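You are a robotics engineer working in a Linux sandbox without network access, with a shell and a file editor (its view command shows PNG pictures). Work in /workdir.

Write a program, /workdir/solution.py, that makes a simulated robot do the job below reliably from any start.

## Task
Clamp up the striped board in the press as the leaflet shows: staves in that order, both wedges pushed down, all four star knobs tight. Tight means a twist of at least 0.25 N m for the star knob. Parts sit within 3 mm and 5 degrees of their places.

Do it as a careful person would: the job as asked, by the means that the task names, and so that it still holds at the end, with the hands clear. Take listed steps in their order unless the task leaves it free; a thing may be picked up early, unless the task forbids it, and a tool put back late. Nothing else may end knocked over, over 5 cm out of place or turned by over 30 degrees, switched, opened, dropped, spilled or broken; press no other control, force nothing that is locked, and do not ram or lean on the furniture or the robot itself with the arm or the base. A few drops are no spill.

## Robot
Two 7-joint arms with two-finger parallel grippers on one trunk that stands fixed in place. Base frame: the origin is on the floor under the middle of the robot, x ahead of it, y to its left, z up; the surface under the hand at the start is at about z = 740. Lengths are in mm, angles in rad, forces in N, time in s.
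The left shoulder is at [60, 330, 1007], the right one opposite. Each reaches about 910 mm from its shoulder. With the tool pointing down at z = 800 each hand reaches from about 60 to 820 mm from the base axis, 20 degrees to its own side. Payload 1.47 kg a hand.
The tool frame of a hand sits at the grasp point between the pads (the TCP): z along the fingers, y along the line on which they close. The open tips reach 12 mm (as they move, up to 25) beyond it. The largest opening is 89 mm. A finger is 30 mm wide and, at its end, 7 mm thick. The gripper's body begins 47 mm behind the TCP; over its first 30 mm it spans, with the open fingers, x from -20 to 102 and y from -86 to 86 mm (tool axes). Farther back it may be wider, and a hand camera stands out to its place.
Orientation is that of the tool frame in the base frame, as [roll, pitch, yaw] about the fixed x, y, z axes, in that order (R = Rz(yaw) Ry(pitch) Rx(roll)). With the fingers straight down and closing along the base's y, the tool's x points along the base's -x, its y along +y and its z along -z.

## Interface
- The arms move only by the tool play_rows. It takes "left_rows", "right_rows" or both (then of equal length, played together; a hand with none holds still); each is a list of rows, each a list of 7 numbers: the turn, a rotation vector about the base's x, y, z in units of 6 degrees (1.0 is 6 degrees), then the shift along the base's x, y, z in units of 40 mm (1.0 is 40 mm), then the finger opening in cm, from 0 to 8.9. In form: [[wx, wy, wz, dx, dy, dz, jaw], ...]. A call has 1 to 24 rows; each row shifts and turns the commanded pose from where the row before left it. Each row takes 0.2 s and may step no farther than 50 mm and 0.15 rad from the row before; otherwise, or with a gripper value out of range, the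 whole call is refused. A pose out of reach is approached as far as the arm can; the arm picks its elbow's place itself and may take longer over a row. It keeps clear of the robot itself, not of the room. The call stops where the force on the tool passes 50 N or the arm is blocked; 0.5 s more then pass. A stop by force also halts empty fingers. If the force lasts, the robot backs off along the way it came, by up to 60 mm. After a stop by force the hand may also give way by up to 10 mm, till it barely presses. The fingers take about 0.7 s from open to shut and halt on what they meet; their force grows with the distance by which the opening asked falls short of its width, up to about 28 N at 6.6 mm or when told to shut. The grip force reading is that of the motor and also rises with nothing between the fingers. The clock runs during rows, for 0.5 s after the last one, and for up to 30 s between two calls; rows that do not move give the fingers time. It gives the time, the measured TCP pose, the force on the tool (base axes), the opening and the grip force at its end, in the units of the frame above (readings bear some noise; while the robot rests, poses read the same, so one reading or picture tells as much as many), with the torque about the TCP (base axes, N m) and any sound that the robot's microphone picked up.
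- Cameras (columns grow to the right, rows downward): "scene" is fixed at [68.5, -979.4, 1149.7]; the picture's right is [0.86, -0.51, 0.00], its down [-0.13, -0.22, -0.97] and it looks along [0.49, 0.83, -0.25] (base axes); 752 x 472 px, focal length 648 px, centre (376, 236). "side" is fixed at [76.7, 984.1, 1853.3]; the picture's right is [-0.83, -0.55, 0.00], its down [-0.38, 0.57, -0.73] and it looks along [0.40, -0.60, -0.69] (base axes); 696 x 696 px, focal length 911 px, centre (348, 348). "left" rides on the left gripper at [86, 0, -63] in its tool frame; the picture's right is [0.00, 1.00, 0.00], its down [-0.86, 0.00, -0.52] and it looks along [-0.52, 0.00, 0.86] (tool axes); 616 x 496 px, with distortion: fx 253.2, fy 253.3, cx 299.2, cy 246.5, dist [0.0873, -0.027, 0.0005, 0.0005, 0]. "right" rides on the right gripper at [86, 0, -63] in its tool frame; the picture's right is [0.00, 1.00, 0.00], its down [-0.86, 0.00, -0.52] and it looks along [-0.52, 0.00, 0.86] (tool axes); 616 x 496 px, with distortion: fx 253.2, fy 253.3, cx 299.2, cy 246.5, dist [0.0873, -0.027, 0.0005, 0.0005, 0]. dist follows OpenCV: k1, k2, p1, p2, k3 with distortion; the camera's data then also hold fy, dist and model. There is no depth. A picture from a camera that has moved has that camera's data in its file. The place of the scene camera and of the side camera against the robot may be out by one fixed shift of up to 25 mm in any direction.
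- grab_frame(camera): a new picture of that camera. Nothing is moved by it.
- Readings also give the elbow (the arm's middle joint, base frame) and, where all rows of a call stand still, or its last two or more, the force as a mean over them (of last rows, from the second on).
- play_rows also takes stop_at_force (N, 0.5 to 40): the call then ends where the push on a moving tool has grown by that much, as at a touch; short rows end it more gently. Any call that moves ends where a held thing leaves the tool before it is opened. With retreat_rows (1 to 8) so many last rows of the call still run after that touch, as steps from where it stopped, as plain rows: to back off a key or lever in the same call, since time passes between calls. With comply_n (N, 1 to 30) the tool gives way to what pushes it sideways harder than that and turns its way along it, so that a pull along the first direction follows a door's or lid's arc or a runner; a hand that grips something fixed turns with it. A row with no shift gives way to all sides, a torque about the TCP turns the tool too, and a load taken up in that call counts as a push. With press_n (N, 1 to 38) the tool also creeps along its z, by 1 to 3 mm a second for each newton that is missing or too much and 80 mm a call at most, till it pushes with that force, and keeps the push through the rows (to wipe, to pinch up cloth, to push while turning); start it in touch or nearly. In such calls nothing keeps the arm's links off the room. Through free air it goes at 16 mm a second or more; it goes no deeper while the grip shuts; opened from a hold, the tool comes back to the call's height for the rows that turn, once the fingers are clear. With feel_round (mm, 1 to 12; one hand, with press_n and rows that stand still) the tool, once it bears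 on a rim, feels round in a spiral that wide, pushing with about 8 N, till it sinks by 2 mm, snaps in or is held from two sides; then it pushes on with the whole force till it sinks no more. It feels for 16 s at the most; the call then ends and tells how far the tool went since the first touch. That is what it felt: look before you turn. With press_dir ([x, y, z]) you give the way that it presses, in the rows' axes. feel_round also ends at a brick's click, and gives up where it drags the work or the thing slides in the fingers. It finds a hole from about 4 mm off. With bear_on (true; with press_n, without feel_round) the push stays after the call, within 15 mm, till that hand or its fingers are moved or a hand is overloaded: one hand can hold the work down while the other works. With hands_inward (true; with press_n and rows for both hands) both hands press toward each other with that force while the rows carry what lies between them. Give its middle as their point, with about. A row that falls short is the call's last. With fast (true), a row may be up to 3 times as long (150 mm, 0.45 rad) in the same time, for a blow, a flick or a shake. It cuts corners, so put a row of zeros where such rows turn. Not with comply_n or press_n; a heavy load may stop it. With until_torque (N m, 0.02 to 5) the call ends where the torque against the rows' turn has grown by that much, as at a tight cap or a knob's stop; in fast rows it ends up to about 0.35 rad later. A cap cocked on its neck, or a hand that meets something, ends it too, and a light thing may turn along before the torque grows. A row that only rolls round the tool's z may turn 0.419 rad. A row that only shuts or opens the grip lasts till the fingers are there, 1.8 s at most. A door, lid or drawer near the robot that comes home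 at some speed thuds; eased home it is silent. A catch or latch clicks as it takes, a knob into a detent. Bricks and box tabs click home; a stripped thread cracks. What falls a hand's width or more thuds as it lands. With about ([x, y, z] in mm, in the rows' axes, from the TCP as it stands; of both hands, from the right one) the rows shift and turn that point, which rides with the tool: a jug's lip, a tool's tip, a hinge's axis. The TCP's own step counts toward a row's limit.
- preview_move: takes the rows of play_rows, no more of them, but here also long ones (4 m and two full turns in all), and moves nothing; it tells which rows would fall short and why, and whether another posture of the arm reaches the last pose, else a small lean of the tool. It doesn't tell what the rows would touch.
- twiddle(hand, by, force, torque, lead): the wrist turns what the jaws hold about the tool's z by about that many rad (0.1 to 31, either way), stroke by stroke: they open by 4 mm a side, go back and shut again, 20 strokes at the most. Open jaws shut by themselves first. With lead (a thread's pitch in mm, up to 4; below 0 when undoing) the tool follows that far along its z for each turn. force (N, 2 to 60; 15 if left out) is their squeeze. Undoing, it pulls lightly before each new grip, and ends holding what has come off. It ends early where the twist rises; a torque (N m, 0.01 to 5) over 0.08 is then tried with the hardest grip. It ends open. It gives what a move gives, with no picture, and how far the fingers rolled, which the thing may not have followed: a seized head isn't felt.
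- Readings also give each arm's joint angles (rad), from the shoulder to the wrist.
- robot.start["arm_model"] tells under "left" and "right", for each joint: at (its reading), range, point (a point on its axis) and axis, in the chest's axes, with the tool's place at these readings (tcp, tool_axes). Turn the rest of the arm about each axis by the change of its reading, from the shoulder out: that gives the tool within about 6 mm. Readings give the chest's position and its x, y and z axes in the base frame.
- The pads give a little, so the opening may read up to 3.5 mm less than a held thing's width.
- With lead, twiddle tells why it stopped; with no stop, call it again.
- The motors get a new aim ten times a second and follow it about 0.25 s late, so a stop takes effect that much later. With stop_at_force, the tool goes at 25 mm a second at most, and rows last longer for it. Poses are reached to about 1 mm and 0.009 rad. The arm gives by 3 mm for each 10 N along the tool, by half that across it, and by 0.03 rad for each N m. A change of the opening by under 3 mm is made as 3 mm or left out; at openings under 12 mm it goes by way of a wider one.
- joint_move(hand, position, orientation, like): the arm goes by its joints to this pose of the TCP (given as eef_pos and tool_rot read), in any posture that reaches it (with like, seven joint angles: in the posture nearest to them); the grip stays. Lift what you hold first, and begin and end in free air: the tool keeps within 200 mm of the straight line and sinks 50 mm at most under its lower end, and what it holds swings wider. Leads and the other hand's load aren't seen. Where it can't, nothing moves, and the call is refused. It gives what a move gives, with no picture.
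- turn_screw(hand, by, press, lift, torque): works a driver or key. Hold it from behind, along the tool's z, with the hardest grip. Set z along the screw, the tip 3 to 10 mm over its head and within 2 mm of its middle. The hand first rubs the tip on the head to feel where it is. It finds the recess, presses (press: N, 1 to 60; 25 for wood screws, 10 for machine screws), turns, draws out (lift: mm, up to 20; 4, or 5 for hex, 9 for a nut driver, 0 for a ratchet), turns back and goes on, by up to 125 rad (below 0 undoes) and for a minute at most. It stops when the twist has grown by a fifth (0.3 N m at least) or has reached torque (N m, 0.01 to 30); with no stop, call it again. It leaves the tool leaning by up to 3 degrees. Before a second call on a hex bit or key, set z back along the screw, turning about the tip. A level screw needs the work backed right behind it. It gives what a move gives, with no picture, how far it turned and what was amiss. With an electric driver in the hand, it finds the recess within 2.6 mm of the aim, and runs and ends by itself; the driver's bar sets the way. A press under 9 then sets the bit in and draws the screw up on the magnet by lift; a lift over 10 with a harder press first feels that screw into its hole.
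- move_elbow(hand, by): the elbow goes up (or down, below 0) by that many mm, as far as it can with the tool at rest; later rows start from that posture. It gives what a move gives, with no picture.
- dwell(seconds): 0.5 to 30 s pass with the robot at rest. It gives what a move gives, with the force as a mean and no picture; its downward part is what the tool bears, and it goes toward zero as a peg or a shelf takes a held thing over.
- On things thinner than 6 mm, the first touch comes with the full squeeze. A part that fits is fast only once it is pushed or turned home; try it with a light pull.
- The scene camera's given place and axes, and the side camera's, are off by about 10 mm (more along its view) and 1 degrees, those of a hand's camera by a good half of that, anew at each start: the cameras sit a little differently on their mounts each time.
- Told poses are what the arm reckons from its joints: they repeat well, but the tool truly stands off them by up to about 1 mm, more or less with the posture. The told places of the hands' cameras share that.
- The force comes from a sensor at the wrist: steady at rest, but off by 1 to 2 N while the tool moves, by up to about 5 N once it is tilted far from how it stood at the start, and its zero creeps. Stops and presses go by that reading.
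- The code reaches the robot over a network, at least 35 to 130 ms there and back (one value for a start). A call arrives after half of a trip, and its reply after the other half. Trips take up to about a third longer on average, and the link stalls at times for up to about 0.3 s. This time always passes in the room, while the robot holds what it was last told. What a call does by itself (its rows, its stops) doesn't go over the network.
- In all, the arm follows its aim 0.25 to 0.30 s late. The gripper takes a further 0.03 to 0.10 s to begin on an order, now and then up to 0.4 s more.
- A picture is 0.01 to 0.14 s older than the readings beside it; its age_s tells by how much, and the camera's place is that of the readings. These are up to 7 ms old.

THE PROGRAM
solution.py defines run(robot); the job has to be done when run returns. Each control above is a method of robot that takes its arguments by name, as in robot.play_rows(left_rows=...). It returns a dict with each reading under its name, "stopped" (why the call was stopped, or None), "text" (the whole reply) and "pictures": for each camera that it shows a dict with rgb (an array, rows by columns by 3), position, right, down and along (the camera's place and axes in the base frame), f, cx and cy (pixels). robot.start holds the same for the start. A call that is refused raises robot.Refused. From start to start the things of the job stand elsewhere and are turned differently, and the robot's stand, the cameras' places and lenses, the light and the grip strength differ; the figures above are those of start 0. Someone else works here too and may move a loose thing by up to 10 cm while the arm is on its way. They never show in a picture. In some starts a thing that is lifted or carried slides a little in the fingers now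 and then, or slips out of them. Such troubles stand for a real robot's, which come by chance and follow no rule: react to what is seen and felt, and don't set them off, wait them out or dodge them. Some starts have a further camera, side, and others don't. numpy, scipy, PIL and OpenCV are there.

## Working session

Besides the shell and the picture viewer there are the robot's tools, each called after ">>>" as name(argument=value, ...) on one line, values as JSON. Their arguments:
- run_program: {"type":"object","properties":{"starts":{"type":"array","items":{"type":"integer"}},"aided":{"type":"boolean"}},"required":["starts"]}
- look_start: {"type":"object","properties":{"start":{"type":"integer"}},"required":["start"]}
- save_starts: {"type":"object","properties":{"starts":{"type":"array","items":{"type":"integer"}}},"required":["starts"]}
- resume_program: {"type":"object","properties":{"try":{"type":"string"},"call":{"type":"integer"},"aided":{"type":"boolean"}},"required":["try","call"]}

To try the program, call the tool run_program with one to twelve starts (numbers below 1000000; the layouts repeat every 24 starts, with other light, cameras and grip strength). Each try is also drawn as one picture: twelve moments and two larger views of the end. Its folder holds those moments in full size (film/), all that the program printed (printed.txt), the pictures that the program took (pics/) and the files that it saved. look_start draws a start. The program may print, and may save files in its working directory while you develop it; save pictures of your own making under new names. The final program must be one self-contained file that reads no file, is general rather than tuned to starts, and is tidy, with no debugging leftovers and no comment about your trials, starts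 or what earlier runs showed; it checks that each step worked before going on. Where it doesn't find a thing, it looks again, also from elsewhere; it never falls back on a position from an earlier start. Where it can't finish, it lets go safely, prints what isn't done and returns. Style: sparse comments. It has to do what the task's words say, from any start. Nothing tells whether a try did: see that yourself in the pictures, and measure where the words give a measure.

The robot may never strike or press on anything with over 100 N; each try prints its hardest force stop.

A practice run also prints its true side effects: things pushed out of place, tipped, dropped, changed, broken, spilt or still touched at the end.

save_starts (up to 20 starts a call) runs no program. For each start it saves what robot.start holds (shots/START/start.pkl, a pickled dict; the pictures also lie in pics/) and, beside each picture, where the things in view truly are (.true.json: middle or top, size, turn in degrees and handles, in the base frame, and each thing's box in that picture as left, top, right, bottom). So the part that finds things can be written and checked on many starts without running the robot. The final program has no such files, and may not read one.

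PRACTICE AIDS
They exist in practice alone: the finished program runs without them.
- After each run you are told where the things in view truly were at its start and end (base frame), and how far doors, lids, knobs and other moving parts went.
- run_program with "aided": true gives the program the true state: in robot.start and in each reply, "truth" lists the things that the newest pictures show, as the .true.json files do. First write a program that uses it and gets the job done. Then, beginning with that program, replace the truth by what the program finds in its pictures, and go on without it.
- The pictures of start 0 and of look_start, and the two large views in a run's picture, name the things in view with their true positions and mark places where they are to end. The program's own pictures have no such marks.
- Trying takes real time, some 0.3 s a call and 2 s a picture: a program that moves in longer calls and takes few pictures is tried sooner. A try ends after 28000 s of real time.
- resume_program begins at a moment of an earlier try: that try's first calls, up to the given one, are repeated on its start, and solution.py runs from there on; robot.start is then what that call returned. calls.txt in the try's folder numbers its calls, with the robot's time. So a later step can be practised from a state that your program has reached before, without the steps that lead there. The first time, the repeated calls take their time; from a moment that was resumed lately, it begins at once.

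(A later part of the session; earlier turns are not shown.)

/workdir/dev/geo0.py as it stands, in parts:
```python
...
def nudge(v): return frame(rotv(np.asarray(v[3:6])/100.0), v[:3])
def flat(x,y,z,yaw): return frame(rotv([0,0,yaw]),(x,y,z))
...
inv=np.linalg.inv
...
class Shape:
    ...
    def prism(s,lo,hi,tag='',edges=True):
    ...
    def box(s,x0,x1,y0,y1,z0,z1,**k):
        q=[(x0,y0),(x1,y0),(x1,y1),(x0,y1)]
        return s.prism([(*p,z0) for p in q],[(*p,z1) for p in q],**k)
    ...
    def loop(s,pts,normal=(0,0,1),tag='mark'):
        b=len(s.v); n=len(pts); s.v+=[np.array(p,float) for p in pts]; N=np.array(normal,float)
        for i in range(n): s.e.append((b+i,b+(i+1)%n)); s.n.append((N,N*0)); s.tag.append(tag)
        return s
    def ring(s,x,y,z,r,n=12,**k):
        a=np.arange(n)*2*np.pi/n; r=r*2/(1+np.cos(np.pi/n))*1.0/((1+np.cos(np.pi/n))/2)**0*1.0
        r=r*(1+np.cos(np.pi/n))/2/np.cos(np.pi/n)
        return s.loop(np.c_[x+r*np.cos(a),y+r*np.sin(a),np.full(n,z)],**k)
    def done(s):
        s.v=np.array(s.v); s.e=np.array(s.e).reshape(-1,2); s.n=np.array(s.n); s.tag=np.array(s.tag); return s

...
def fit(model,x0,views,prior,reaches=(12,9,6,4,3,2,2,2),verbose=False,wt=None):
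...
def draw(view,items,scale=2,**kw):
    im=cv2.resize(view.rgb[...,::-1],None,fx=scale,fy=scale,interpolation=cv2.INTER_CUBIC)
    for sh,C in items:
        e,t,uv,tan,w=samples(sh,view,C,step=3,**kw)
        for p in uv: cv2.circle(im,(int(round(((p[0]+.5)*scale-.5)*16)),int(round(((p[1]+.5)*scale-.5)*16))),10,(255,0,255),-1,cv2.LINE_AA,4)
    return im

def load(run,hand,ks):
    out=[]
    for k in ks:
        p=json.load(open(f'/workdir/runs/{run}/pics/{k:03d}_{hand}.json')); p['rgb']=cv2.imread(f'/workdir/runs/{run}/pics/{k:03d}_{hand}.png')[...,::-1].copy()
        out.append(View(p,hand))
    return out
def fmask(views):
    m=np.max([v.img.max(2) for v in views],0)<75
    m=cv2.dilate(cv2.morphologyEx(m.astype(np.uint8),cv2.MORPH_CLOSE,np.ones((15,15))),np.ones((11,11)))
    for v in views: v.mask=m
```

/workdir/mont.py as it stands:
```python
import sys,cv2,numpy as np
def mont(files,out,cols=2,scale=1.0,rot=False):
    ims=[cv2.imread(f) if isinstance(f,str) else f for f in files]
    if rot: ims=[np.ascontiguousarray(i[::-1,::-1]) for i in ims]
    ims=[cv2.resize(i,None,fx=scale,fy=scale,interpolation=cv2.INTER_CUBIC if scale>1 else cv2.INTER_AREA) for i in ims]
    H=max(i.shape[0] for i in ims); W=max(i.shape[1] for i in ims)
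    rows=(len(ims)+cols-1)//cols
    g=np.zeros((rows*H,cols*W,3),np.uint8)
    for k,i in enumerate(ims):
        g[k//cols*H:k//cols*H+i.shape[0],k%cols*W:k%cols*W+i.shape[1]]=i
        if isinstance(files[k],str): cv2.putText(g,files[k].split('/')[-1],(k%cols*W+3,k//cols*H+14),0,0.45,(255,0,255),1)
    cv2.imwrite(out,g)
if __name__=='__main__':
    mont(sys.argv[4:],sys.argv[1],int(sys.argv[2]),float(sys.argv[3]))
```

View /workdir/tmp/m.png

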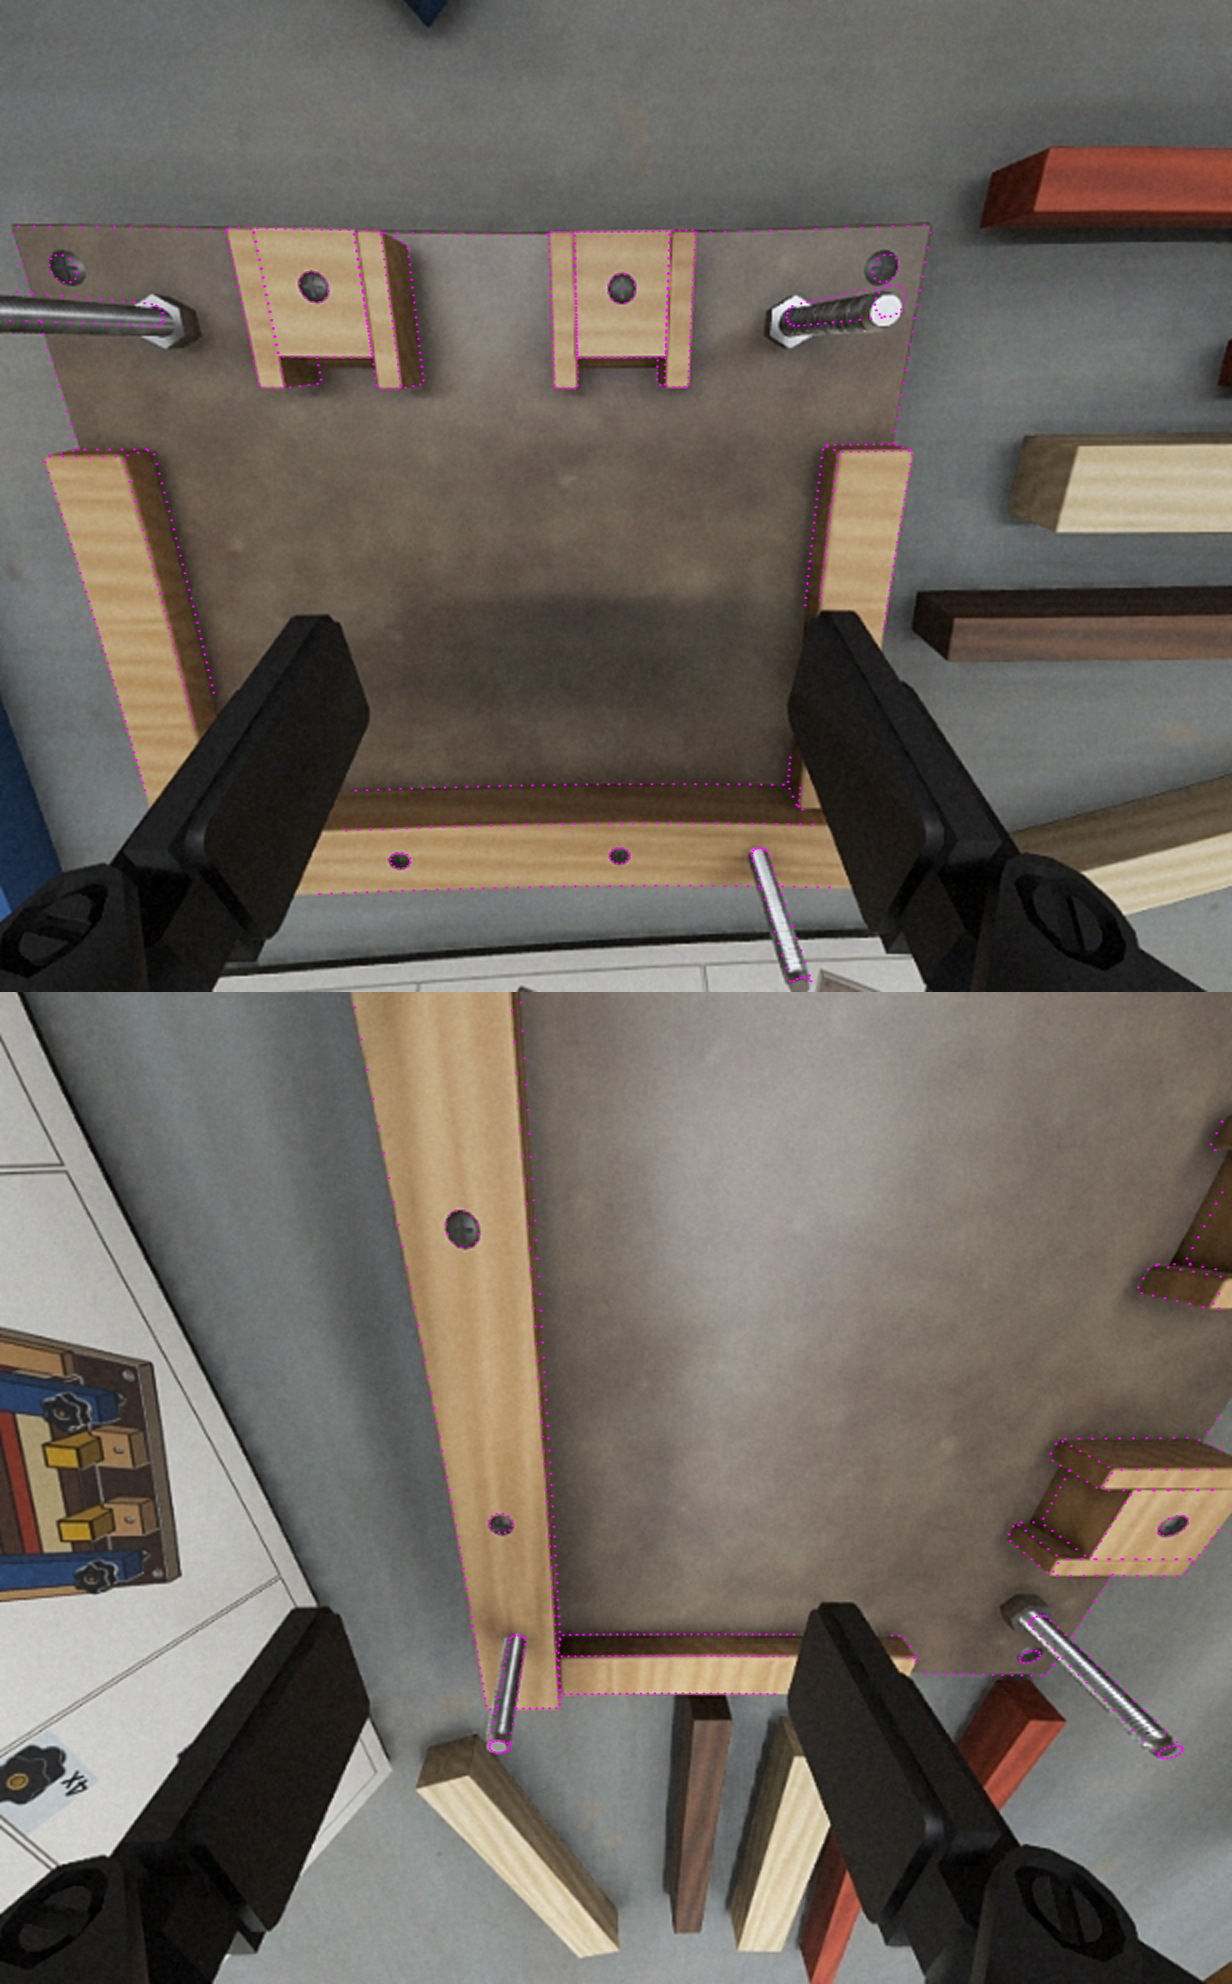

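```bash
cd /workdir/dev; cat > m_parts.py <<'E'
from geo0 import *
import sys; sys.path.insert(0,'/workdir'); from mont import mont
R=load('005_start2','right',(3,6,8,10,13,15,17,20,22,25,27,29,32,34)); fmask(R); views=R
L=load('003_start2','left',(2,4,6,9,11,14,16,18,20,23,25,27)); fmask(L); views=R+L
D=dict(wt=16,w1=10,w2=10,ww=12,wh=50,v1=10,v2=10,bh=99,br=5,bl=115,bw=15,th=20,tx=112.5,ty=60,kz=42,kR=17,kA=2,kb=30,kr=4,ko=7,ki=40,
 bz=18,fz=36,rz=30,kkz=38,sy=96,sb=15,sf=-184,sz=78,bx=-208)
names=list(D)
def wedge(d,a,b):
    return Shape().prism([(-d['ww'],-d[a],0),(d['ww'],-d[a],0),(d['ww'],d[b],0),(-d['ww'],d[b],0)],[(-d['ww'],-d['wt'],d['wh']),(d['ww'],-d['wt'],d['wh']),(d['ww'],d['wt'],d['wh']),(-d['ww'],d['wt'],d['wh'])]).done()
def bar(d): return Shape().box(-d['bw'],d['bw'],-d['bl'],d['bl'],0,22).ring(0,d['bh'],22,d['br']).ring(0,-d['bh'],22,d['br']).done()
def stave(w): return Shape().box(-110,110,-w/2,w/2,0,22).done()
def knob(d):
    a=np.arange(48)*np.pi/24; r=d['kR']+d['kA']*np.cos(6*a)
    return Shape().loop(np.c_[r*np.cos(a),r*np.sin(a),np.full(48,d['kz'])]).ring(0,0,d['ki'],d['kr']).ring(0,0,d['ki'],d['ko']).done()
def tray(d): return Shape().box(-d['ty'],d['ty'],-d['tx'],d['tx'],0,d['th']).done()
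def press(d):
    s=Shape(); g=lambda k:d[k]
    s.box(g('bx'),30,-135,135,0,g('bz')); s.box(0,30,-135,135,g('bz'),g('fz'))
    for q in (-1,1):
        s.box(-142,0,q*112,q*135,g('bz'),g('rz'))
        c=q*42; s.box(-204,-172,c-13,c+13,g('bz'),g('kkz'))
        for p in (-1,1): s.box(-204,-163.6,c+p*13,c+p*20,g('bz'),g('kkz'))
        s.ring(g('sb'),q*g('sy'),g('sz'),3.8); s.ring(g('sf'),q*g('sy'),g('sz'),3.8)
        s.ring(-190.3,c,g('kkz'),3.8); s.ring(15,c,g('fz'),3.8); s.ring(-196,q*123,g('bz'),4.5)
    return s.done()
O=[('w1',555,-179,-146),('w2',665,-443,-152),('bar',374,-35,135),('bar',716,-176,-90),('knob',671,-293,-93),('knob',668,-363,-93),('knob',741,-296,-93),('knob',738,-366,-93),('tray',657,-328,-93),('s18',399,-179,-175),('s18',658,323,-89),('s30',604,350,-90),('s30',753,361,-69),('s16',516,320,-91),('press',730.2,50,0)]
cache={}; n=len(names)
def model(x):
    key=tuple(x[12:12+n])
    if key not in cache:
        d=dict(zip(names,key)); cache[key]=dict(w1=wedge(d,'w1','w2'),w2=wedge(d,'v1','v2'),bar=bar(d),knob=knob(d),tray=tray(d),s18=stave(18),s30=stave(30),s16=stave(16),press=press(d))
    M={'left':nudge(x[:6]),'right':nudge(x[6:12])}; Ci=[inv(v.told@M[v.hand]) for v in views]; parts=[]
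    for i,o in enumerate(O):
        q=x[12+n+3*i:12+n+3*i+3]; P=flat(q[0],q[1],740,np.radians(q[2]))
        parts.append((cache[key][o[0]],[c@P if np.linalg.norm((c@P)[:3,3])<(330 if o[0]!='press' else 500) else None for c in Ci]))
    return parts,[{}]*len(views)
x=np.r_[4.43,1.32,2.89,0.07,0.42,0.44,-8.26,-3.27,4.41,0.47,-0.46,-0.73,[D[k] for k in names],np.array([o[1:] for o in O]).ravel()]
pr=np.r_[[3,3,3,1,1,1]*2,[3]*n,[2,2,2]*len(O)]
x,sd,_=fit(model,x,views,pr,(6,4,4,3,2,2),True); print(x[:12]); print({k:round(v,2) for k,v in zip(names,x[12:].tolist())})
for i,o in enumerate(O): print(o,x[12+n+3*i:12+n+3*i+3])
parts,kws=model(x)
mont([draw(views[i],[(p[0],p[1][i]) for p in parts if p[1][i] is not None],3)[300:1100,550:1800] for i in (3,4)],'/workdir/tmp/m.png',1)
E
time python3 m_parts.py
```

```text
6 11945 rms 0.563 inl 0.75
4 11975 rms 0.44 inl 0.79
4 11961 rms 0.438 inl 0.8
3 11964 rms 0.369 inl 0.8
2 11963 rms 0.282 inl 0.8
2 11962 rms 0.28 inl 0.8
[ 4.17  1.    3.79  0.06  0.44  0.46 -7.7  -3.81  5.44  0.55 -0.55 -0.58]
{'wt': 16.36, 'w1': 6.52, 'w2': 14.84, 'ww': 12.09, 'wh': 48.76, 'v1': 6.31, 'v2': 12.79, 'bh': 98.01, 'br': 4.73, 'bl': 114.86, 'bw': 14.85, 'th': 19.75, 'tx': 112.82, 'ty': 60.05, 'kz': 41.57, 'kR': 16.96, 'kA': 2.21, 'kb': 30.0, 'kr': 3.5, 'ko': 6.19, 'ki': 42.1, 'bz': 18.01, 'fz': 35.63, 'rz': 29.03, 'kkz': 37.81, 'sy': 95.75, 'sb': 14.47, 'sf': -182.78, 'sz': 76.18, 'bx': -207.57}
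('w1', 555, -179, -146) [ 555.01 -179.18 -145.92]
('w2', 665, -443, -152) [ 665.19 -443.44 -152.24]
('bar', 374, -35, 135) [374.76 -34.82 134.71]
('bar', 716, -176, -90) [ 717.   -176.14  -90.52]
('knob', 671, -293, -93) [ 671.43 -293.2   -92.44]
('knob', 668, -363, -93) [ 668.23 -363.19  -92.63]
('knob', 741, -296, -93) [ 741.49 -296.42  -92.86]
('knob', 738, -366, -93) [ 738.38 -366.42  -92.46]
('tray', 657, -328, -93) [ 657.35 -327.7   -92.55]
('s18', 399, -179, -175) [ 398.8  -179.   -174.71]
('s18', 658, 323, -89) [657.9  323.06 -88.61]
('s30', 604, 350, -90) [604. 350. -90.]
('s30', 753, 361, -69) [752.94 360.95 -68.9 ]
('s16', 516, 320, -91) [515.22 319.99 -91.11]
('press', 730.2, 50, 0) [730.48  49.89   0.06]
real	0m6.525s
user	0m7.265s
sys	0m0.182s
```

View /workdir/tmp/m.png

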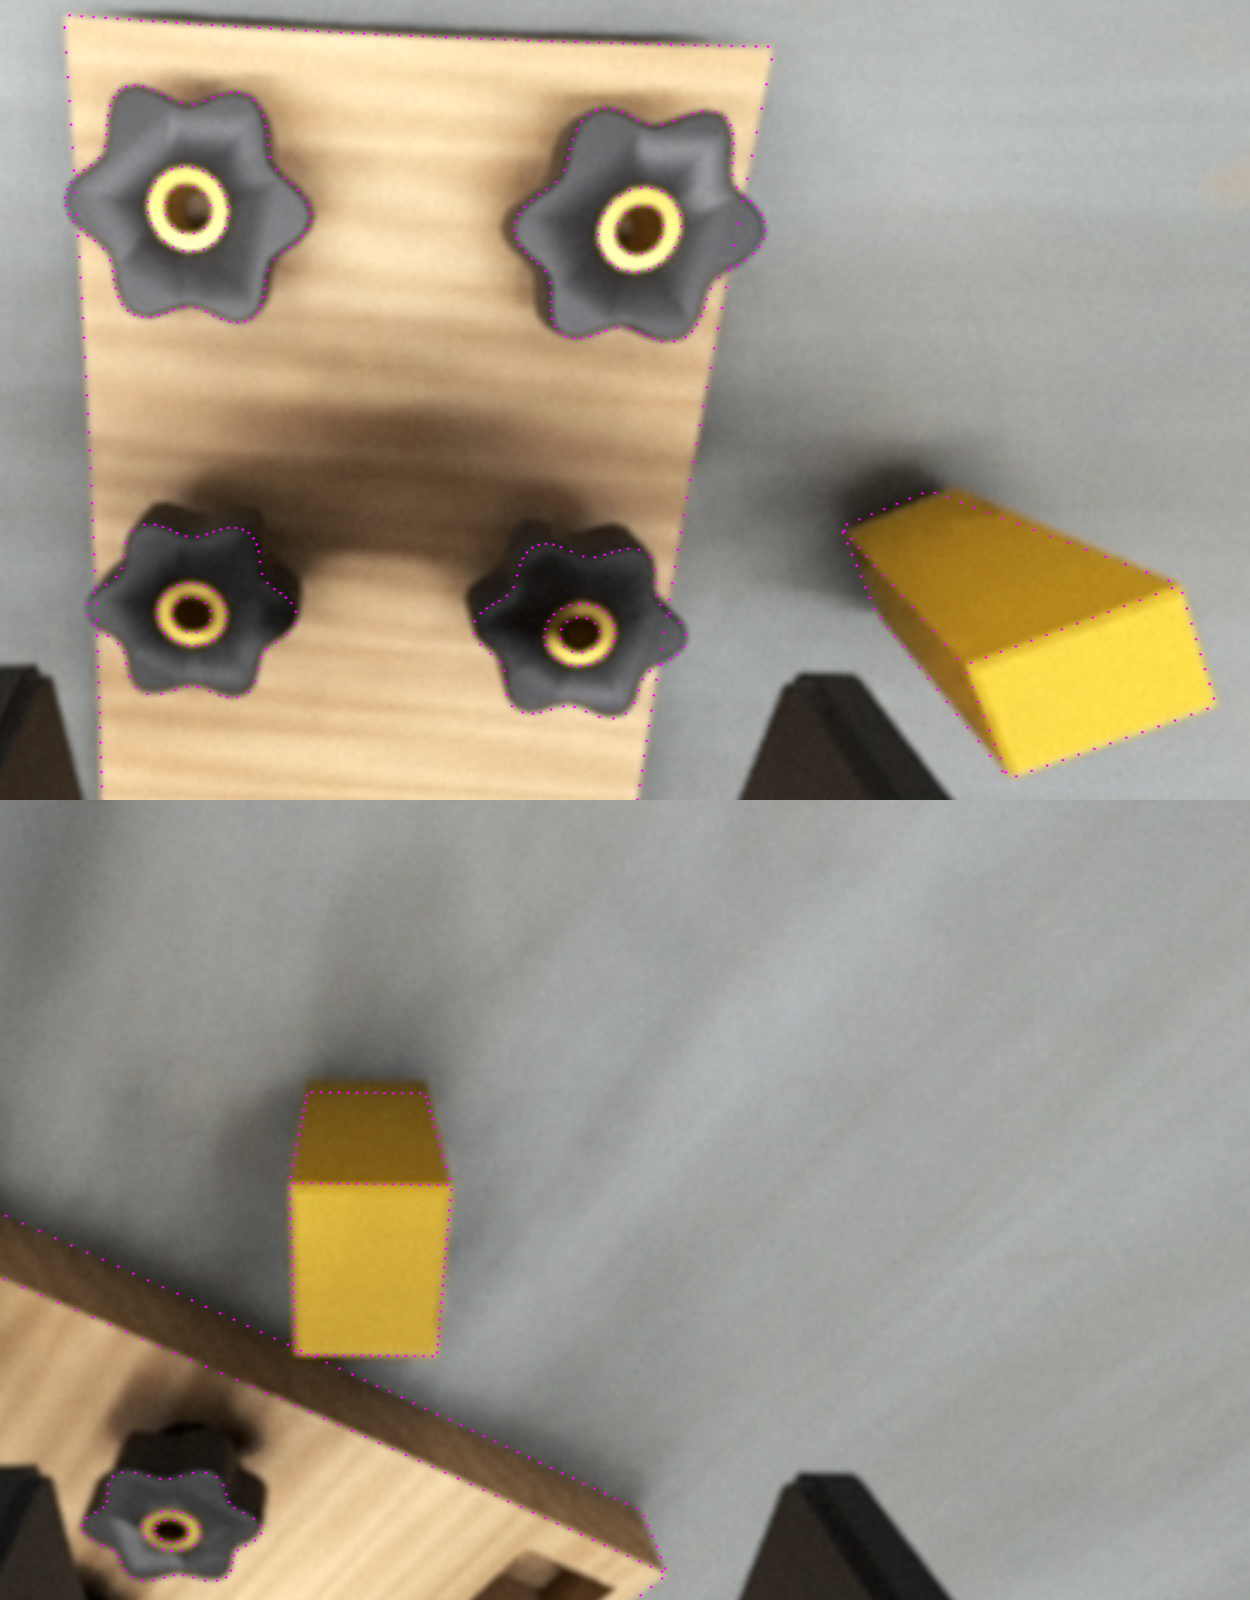

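```bash
cd /workdir/dev; cat > arm0.py <<'E'
import numpy as np, time
from scipy.spatial.transform import Rotation as Ro
np.set_printoptions(precision=2,suppress=True,linewidth=200)
rad=np.radians
FLIP=np.diag([1.,-1,-1])
def rotv(w): return Ro.from_rotvec(w).as_matrix()
def logv(R): return Ro.from_matrix(R).as_rotvec()
def wrap(a,period=2*np.pi): return (a+period/2)%period-period/2
def orient(yaw,swing=(0,0)): return rotv([swing[0],swing[1],0])@rotv([0,0,yaw])@FLIP
def lean(heading,tilt): return np.array([np.sin(heading),-np.cos(heading)])*tilt
def split(R):
    z=R[:,2]; sw=lean(np.arctan2(z[1],z[0]),np.arccos(np.clip(-z[2],-1,1)))
    x=rotv([-sw[0],-sw[1],0])@R[:,0]
    return np.arctan2(x[1],x[0]),sw
class Arm:
    def __init__(s,robot,side,S):
        s.robot=robot; s.side=side; s.S=S; s.sh=np.array([60,330 if side=='left' else -330,1007.]); s.jaw=89; s.q=s.measured()
    def get(s,k): return np.array(s.S['r'][s.side+'_'+k])
    def measured(s):
        p=s.get('eef_pos'); yaw,sw=split(Ro.from_euler('xyz',s.get('tool_rot')).as_matrix())
        g=np.arctan2(p[1]-s.sh[1],p[0]-s.sh[0])+s.get('joint angles')[6]*(1 if s.side=='left' else -1)
        return np.r_[p,g+wrap(yaw-g),sw]
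    def say(s,tag):
        r=s.S['r']; m=s.measured()
        print(f"{r['time_s']:.1f} {s.side[0]} {tag}",m[:3],np.degrees(m[3:]),'F',s.get('contact_force'),'T',s.get('wrist_torque'),'gap',s.get('finger_gap'),s.get('finger_force'),'J7',s.get('joint angles')[6],r['stopped'] or '')
    def go(s,q,jaw=None,step=45,turn=0.14,pause=0,**kw):
        q=np.array(q,float); s.jaw=s.jaw if jaw is None else jaw
        d=q-s.q; n=int(max(np.ceil(np.linalg.norm(d[:3])/step),np.ceil(np.linalg.norm(d[3:])/turn),1))
        Q=[s.q+d*k/n for k in range(n+1)]
        rows=[list(logv(orient(b[3],b[4:])@orient(a[3],a[4:]).T)/rad(6))+list((b-a)[:3]/40)+[s.jaw/10] for a,b in zip(Q,Q[1:])]+[[0]*6+[s.jaw/10]]*pause
        for i in range(0,len(rows),24):
            r=s.S['r']=s.robot.play_rows(**{s.side+'_rows':rows[i:i+24]},**kw)
            if r['stopped']: break
        m=s.measured()
        if r['stopped'] or 'press_n' in kw or 'comply_n' in kw: s.q=m
        else: s.q=q+0.2*(m-q)
        s.say('go')
        if kw: print('     ',r['text'].split('time_s')[0].strip(), r['text'].split('chest axes')[1].split('\n',1)[1:] )
        return r
    def fine(s,q,tol=0.4,n=4):
        s.go(q)
        for k in range(n):
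            e=np.array(q)-s.measured()
            if np.linalg.norm(e[:2])<tol and abs(e[3])<0.004: break
            s.q=s.q-0.6*e; s.go(q)
    def by(s,d,**kw): return s.go(s.q+np.r_[d,np.zeros(6-len(d))],**kw)
    def grip(s,jaw): return s.go(s.q,jaw)
    def snap(s): return s.robot.grab_frame(camera=s.side)
    def twiddle(s,**kw):
        r=s.S['r']=s.robot.twiddle(hand=s.side,**kw); s.q=s.measured(); s.jaw=float(s.get('finger_gap')); s.say('twiddle')
        print('     ',r['text'].split('time_s')[0].strip(), r['text'].split('chest axes')[1].split('\n',1)[1:], {k:v for k,v in r.items() if k not in s.robot.start} ); return r
def P(x,y,z,yaw,tilt=0,head=None):
    return np.r_[x,y,z,rad(yaw),lean(rad(yaw if head is None else head),rad(tilt))]
E
cd ..; cat > solution.py <<'E'
import sys; sys.path.insert(0,'/workdir/dev')
from arm0 import *
def run(robot):
    S={'r':robot.start}; L=Arm(robot,'left',S); R=Arm(robot,'right',S)
    L.go(P(300,450,1050,-90))
    R.go(P(480,-260,950,90))
    R.go(P(560,-170,900,124,0))
    R.go(P(555,-179,850,124,-35)); R.snap()
    R.go(P(555,-179,900,124,0))
    R.go(P(555,-179,900,34,0))
    R.go(P(555,-179,850,34,-30)); R.snap()
    R.go(P(560,10,900,34,0))
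    R.go(P(560,10,860,90,-30)); R.snap()
    R.go(P(560,10,880,0,0)); R.snap()
    R.go(P(540,10,850,0,-20)); R.snap()
    R.go(P(620,-400,900,0,0))
    R.go(P(640,-420,850,-62,-30)); R.snap()
    R.go(P(560,-440,900,28,0))
    R.go(P(600,-470,860,28,-30)); R.snap()
    R.go(P(668.2,-363.2,850,27.5),45); R.snap()
    R.fine(P(668.2,-363.2,792.5,27.5)); R.snap()
    R.grip(0); R.snap()
    R.by([0,0,15],step=5); R.by([0,0,80]); R.snap()
    R.go(P(548,-46,890,0)); 
    R.fine(P(548,-46,853,0)); R.snap()
    R.by([0,0,-12],step=1,stop_at_force=4); R.snap()
    R.twiddle(by=3,force=15,lead=1.25,torque=0.3); R.snap()
    R.twiddle(by=12,force=15,lead=1.25,torque=0.3); R.snap()
    R.by([0,0,60],jaw=60); R.snap()
E
```

```text
(no output)
```

>>> run_program(starts=[2], aided=true)

```text
start 2: the program ran to its end; ended at 120 s after 46 calls; force stops 0; side effects: none; picture: runs/006_start2/film.png
truly, at the start (base frame, mm): walnut stave middle [333.0, 236.0, 751.0], turned 100.0 degrees; ash stave middle [753.0, 361.0, 751.0], turned -69.0 degrees; padauk stave middle [557.0, 409.0, 751.0], turned 94.0 degrees; walnut stave middle [658.0, 323.0, 751.0], turned -89.0 degrees; padauk stave middle [516.0, 320.0, 751.0], turned -91.0 degrees; ash stave middle [604.0, 350.0, 751.0], turned -90.0 degrees; walnut stave middle [399.0, -179.0, 751.0], turned -175.0 degrees; yellow wedge middle [555.0, -179.0, 765.0], turned -146.0 degrees; blue clamping bar middle [374.0, -35.0, 751.0], turned 135.0 degrees; yellow wedge middle [665.0, -443.0, 765.0], turned -152.0 degrees; blue clamping bar middle [716.0, -176.0, 751.0], turned -90.0 degrees; star knob middle [671.0, -293.0, 771.0], turned -93.0 degrees; star knob middle [668.0, -363.0, 771.0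], turned -93.0 degrees; star knob middle [741.0, -296.0, 771.0], turned -93.0 degrees; star knob middle [738.0, -366.0, 771.0], turned -93.0 degrees
truly, at the end (base frame, mm): walnut stave middle [333.0, 236.0, 751.0], turned 100.0 degrees; ash stave middle [753.0, 361.0, 751.0], turned -69.0 degrees; padauk stave middle [557.0, 409.0, 751.0], turned 94.0 degrees; walnut stave middle [658.0, 323.0, 751.0], turned -89.0 degrees; padauk stave middle [516.0, 320.0, 751.0], turned -91.0 degrees; ash stave middle [604.0, 350.0, 751.0], turned -90.0 degrees; walnut stave middle [399.0, -179.0, 751.0], turned -175.0 degrees; yellow wedge middle [555.0, -179.0, 765.0], turned -146.0 degrees; blue clamping bar middle [374.0, -35.0, 751.0], turned 135.0 degrees; yellow wedge middle [665.0, -443.0, 765.0], turned -152.0 degrees; blue clamping bar middle [716.0, -176.0, 751.0], turned -90.0 degrees; star knob middle [671.0, -293.0, 771.0], turned -93.0 degrees; star knob middle [549.0, -45.0, 817.0], turned 101.0 degrees; star knob middle [741.0, -296.0, 771.0], turned -93.0 degrees; star knob middle [738.0, -366.0, 771.0], turned -93.0 degrees; knob holder middle [657.0, -328.0, 755.0], turned -93.0 degrees
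470.6  860.6] [ 28.04 -14.13  26.36] F [ 0.4  0.2 -0.1] T [-0.03  0.05  0.01] gap 88.9 0.1 J7 -0.934 
35.7 r go [ 667.2 -363.6  851.1] [27.62 -0.03  0.11] F [ 0.1 -0.3 -0.3] T [0.06 0.01 0.01] gap 44.8 0.1 J7 -0.922 
36.9 r go [ 668.3 -363.4  793.3] [27.5  -0.03  0.11] F [0.3 0.  0.2] T [0.01 0.02 0.01] gap 44.8 0.1 J7 -0.96 
38.5 r go [ 667.7 -363.5  793. ] [27.62  0.02  0.01] F [ 0.  -0.2 -0.3] T [ 0.02 -0.01  0.  ] gap 37.6 28.0 J7 -0.962 
39.8 r go [ 667.6 -364.2  808.3] [27.5   0.02  0.01] F [ 0.2 -0.4 -0.1] T [0.05 0.03 0.01] gap 37.6 27.8 J7 -0.951 
40.8 r go [ 667.5 -363.4  887.2] [27.5  -0.03  0.11] F [ 0.5  0.  -0.7] T [-0.02  0.07  0.  ] gap 37.6 27.9 J7 -0.902 
43.1 r go [548.3 -46.9 890.2] [ 0.    0.03 -0.11] F [ 0.2 -0.1 -0.5] T [-0.01  0.01  0.  ] gap 37.6 27.4 J7 0.11 
44.1 r go [548.1 -45.6 853.3] [ 0.11 -0.03 -0.11] F [ 0.3  0.1 -0.5] T [-0.01  0.03  0.01] gap 37.6 28.0 J7 0.086 
44.9 r go [547.7 -45.4 852.9] [ 0.11 -0.03 -0.11] F [ 0.3 -0.2 -0.6] T [0.03 0.05 0.01] gap 37.6 27.7 J7 0.086 
45.7 r go [547.9 -46.4 853. ] [-0.17  0.09  0.17] F [ 0.4 -0.4  0.1] T [0.05 0.06 0.01] gap 37.6 27.2 J7 0.087 
46.5 r go [548.  -46.7 852.8] [-0.17  0.09  0.17] F [0.3 0.1 0. ] T [-0.01  0.05  0.01] gap 37.6 28.0 J7 0.087 
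47.4 r go [548.3 -45.4 852.6] [-0.17 -0.03  0.17] F [ 0.3 -0.7 -0.3] T [0.11 0.06 0.  ] gap 37.6 28.2 J7 0.089 
50.4 r go [548.8 -45.8 842.5] [-0.12 -0.21 -0.29] F [ 1.  -0.4  0. ] T [-0.09  0.03 -0.01] gap 37.6 27.5 J7 0.084 stopped in row 12 (right hand): the force on the tool changed by as much as was asked; the commanded pose now lies on the row's line, as far along as the tool got
       ["stopped in row 12 (right hand): the force on the tool changed by as much as was asked; the commanded pose now lies on the row's line, as far along as the tool got"]
66.8 r twiddle [549.3 -46.5 842.5] [-51.68  -0.35  -0.02] F [ 0.1 -0.4 -0.2] T [0.06 0.02 0.01] gap 55.5 0.2 J7 1.021 
       ['fingers rolled: 3.002\nstrokes: 3'] {'left_mean force': [-0.18, -0.06, 0.29], 'right_mean force': [0.08, -0.32, -0.45], 'fingers rolled': 3.002, 'strokes': 3}
118.4 r twiddle [549.2 -46.  839.8] [-19.19  -0.26   0.21] F [ 0.1 -0.2 -0.3] T [0.03 0.01 0.  ] gap 55.5 0.1 J7 0.747 
       ['fingers rolled: 12.008\nstrokes: 6'] {'left_mean force': [0.02, 0.07, 0.03], 'right_mean force': [0.05, -0.42, -0.42], 'fingers rolled': 12.008, 'strokes': 6}
119.5 r go [549.3 -45.9 899.9] [-19.19  -0.3    0.11] F [ 0.1 -0.5 -0.5] T [0.08 0.03 0.01] gap 59.7 0.0 J7 0.771
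```

```bash
cd /workdir; head -24 runs/006_start2/printed.txt | cut -c1-200; ls runs/006_start2/pics | grep png | tr '\n' ' '
```

```text
3.0 l go [ 299.4  450.6 1049.3] [-89.9   -0.29  -0.09] F [0.3 0.1 0. ] T [-0.01  0.05  0.  ] gap 88.9 0.1 J7 -1.639 
6.0 r go [ 480.1 -260.8  950.4] [89.9  -0.23  0.21] F [-0.1 -0.3 -0.1] T [ 0.03 -0.01  0.  ] gap 88.9 0.0 J7 -1.255 
7.6 r go [ 560.2 -170.2  900.4] [124.1    0.12   0.12] F [-0.2 -0.2 -0.1] T [ 0.02 -0.02  0.  ] gap 88.9 0.0 J7 -2.084 
9.4 r go [ 554.8 -178.3  850.1] [123.8  -29.13 -19.84] F [ 0.3 -0.1 -0.1] T [ 0.    0.04 -0.02] gap 88.9 0.0 J7 -1.531 
11.1 r go [ 554.1 -178.8  900.8] [124.22   0.05  -0.08] F [-0.1 -0.2 -0.1] T [ 0.04  0.   -0.01] gap 88.9 0.1 J7 -2.072 
14.2 r go [ 555.1 -179.1  900.7] [34.03  0.14 -0.04] F [0.2 0.1 0. ] T [-0.02  0.02  0.01] gap 88.9 0.1 J7 -0.637 
15.6 r go [ 555.2 -178.8  850.5] [ 34.18 -17.04  24.58] F [-0.2 -0.3  0.4] T [ 0.07 -0.05  0.01] gap 88.9 0.1 J7 -0.565 
17.4 r go [559.6  10.4 900.2] [34.03 -0.14  0.04] F [-0.1  0.  -0.2] T [ 0.01 -0.02  0.01] gap 88.9 0.1 J7 -0.347 
19.6 r go [560.    9.7 860.1] [ 90.07 -29.97   0.15] F [0.3 0.1 0.1] T [ 0.    0.04 -0.02] gap 88.9 0.1 J7 -1.038 
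22.8 r go [559.1  10.4 880.1] [-0.11 -0.09  0.  ] F [-0.2  0.2 -0.3] T [-0.04 -0.02  0.01] gap 88.9 0.1 J7 0.197 
24.1 r go [540.1  10.3 851.2] [ 0.19  0.13 19.82] F [ 0.2 -0.4 -0.2] T [ 0.06  0.03 -0.02] gap 88.9 0.0 J7 0.206 
26.8 r go [ 620.7 -399.4  901. ] [0.4  0.32 0.23] F [ 0.1 -0.1 -0.3] T [0.05 0.01 0.01] gap 88.9 0.0 J7 -0.546 
29.3 r go [ 639.5 -419.7  849.9] [-62.08  26.54  14.16] F [0.1 0.3 0.1] T [-0.05  0.03  0.02] gap 88.9 0.2 J7 0.445 
32.5 r go [ 558.7 -440.6  900.2] [27.96 -0.08 -0.04] F [0.2 0.1 0. ] T [ 0.01  0.03 -0.01] gap 88.9 0.1 J7 -1.065 
34.1 r go [ 600.2 -470.6  860.6] [ 28.04 -14.13  26.36] F [ 0.4  0.2 -0.1] T [-0.03  0.05  0.01] gap 88.9 0.1 J7 -0.934 
35.7 r go [ 667.2 -363.6  851.1] [27.62 -0.03  0.11] F [ 0.1 -0.3 -0.3] T [0.06 0.01 0.01] gap 44.8 0.1 J7 -0.922 
36.9 r go [ 668.3 -363.4  793.3] [27.5  -0.03  0.11] F [0.3 0.  0.2] T [0.01 0.02 0.01] gap 44.8 0.1 J7 -0.96 
38.5 r go [ 667.7 -363.5  793. ] [27.62  0.02  0.01] F [ 0.  -0.2 -0.3] T [ 0.02 -0.01  0.  ] gap 37.6 28.0 J7 -0.962 
39.8 r go [ 667.6 -364.2  808.3] [27.5   0.02  0.01] F [ 0.2 -0.4 -0.1] T [0.05 0.03 0.01] gap 37.6 27.8 J7 -0.951 
40.8 r go [ 667.5 -363.4  887.2] [27.5  -0.03  0.11] F [ 0.5  0.  -0.7] T [-0.02  0.07  0.  ] gap 37.6 27.9 J7 -0.902 
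43.1 r go [548.3 -46.9 890.2] [ 0.    0.03 -0.11] F [ 0.2 -0.1 -0.5] T [-0.01  0.01  0.  ] gap 37.6 27.4 J7 0.11 
44.1 r go [548.1 -45.6 853.3] [ 0.11 -0.03 -0.11] F [ 0.3  0.1 -0.5] T [-0.01  0.03  0.01] gap 37.6 28.0 J7 0.086 
44.9 r go [547.7 -45.4 852.9] [ 0.11 -0.03 -0.11] F [ 0.3 -0.2 -0.6] T [0.03 0.05 0.01] gap 37.6 27.7 J7 0.086 
45.7 r go [547.9 -46.4 853. ] [-0.17  0.09  0.17] F [ 0.4 -0.4  0.1] T [0.05 0.06 0.01] gap 37.6 27.2 J7 0.087 
000_left.png 000_right.png 000_scene.png 000_side.png 006_right.png 011_right.png 015_right.png 018_right.png 020_right.png 024_right.png 027_right.png 030_right.png 032_right.png 034_right.png 038_right.png 046_right.png 048_right.png 051_right.png 054_right.png 056_right.png 
```

```bash
cd /workdir; python3 -c "
from mont import *
d='runs/006_start2/pics/'
mont([d+'%03d_right.png'%k for k in (6,11,15,20,24,27,34,38,46,48,51,56)],'tmp/m.png',3,0.85)
"
```

```text
(no output)
```

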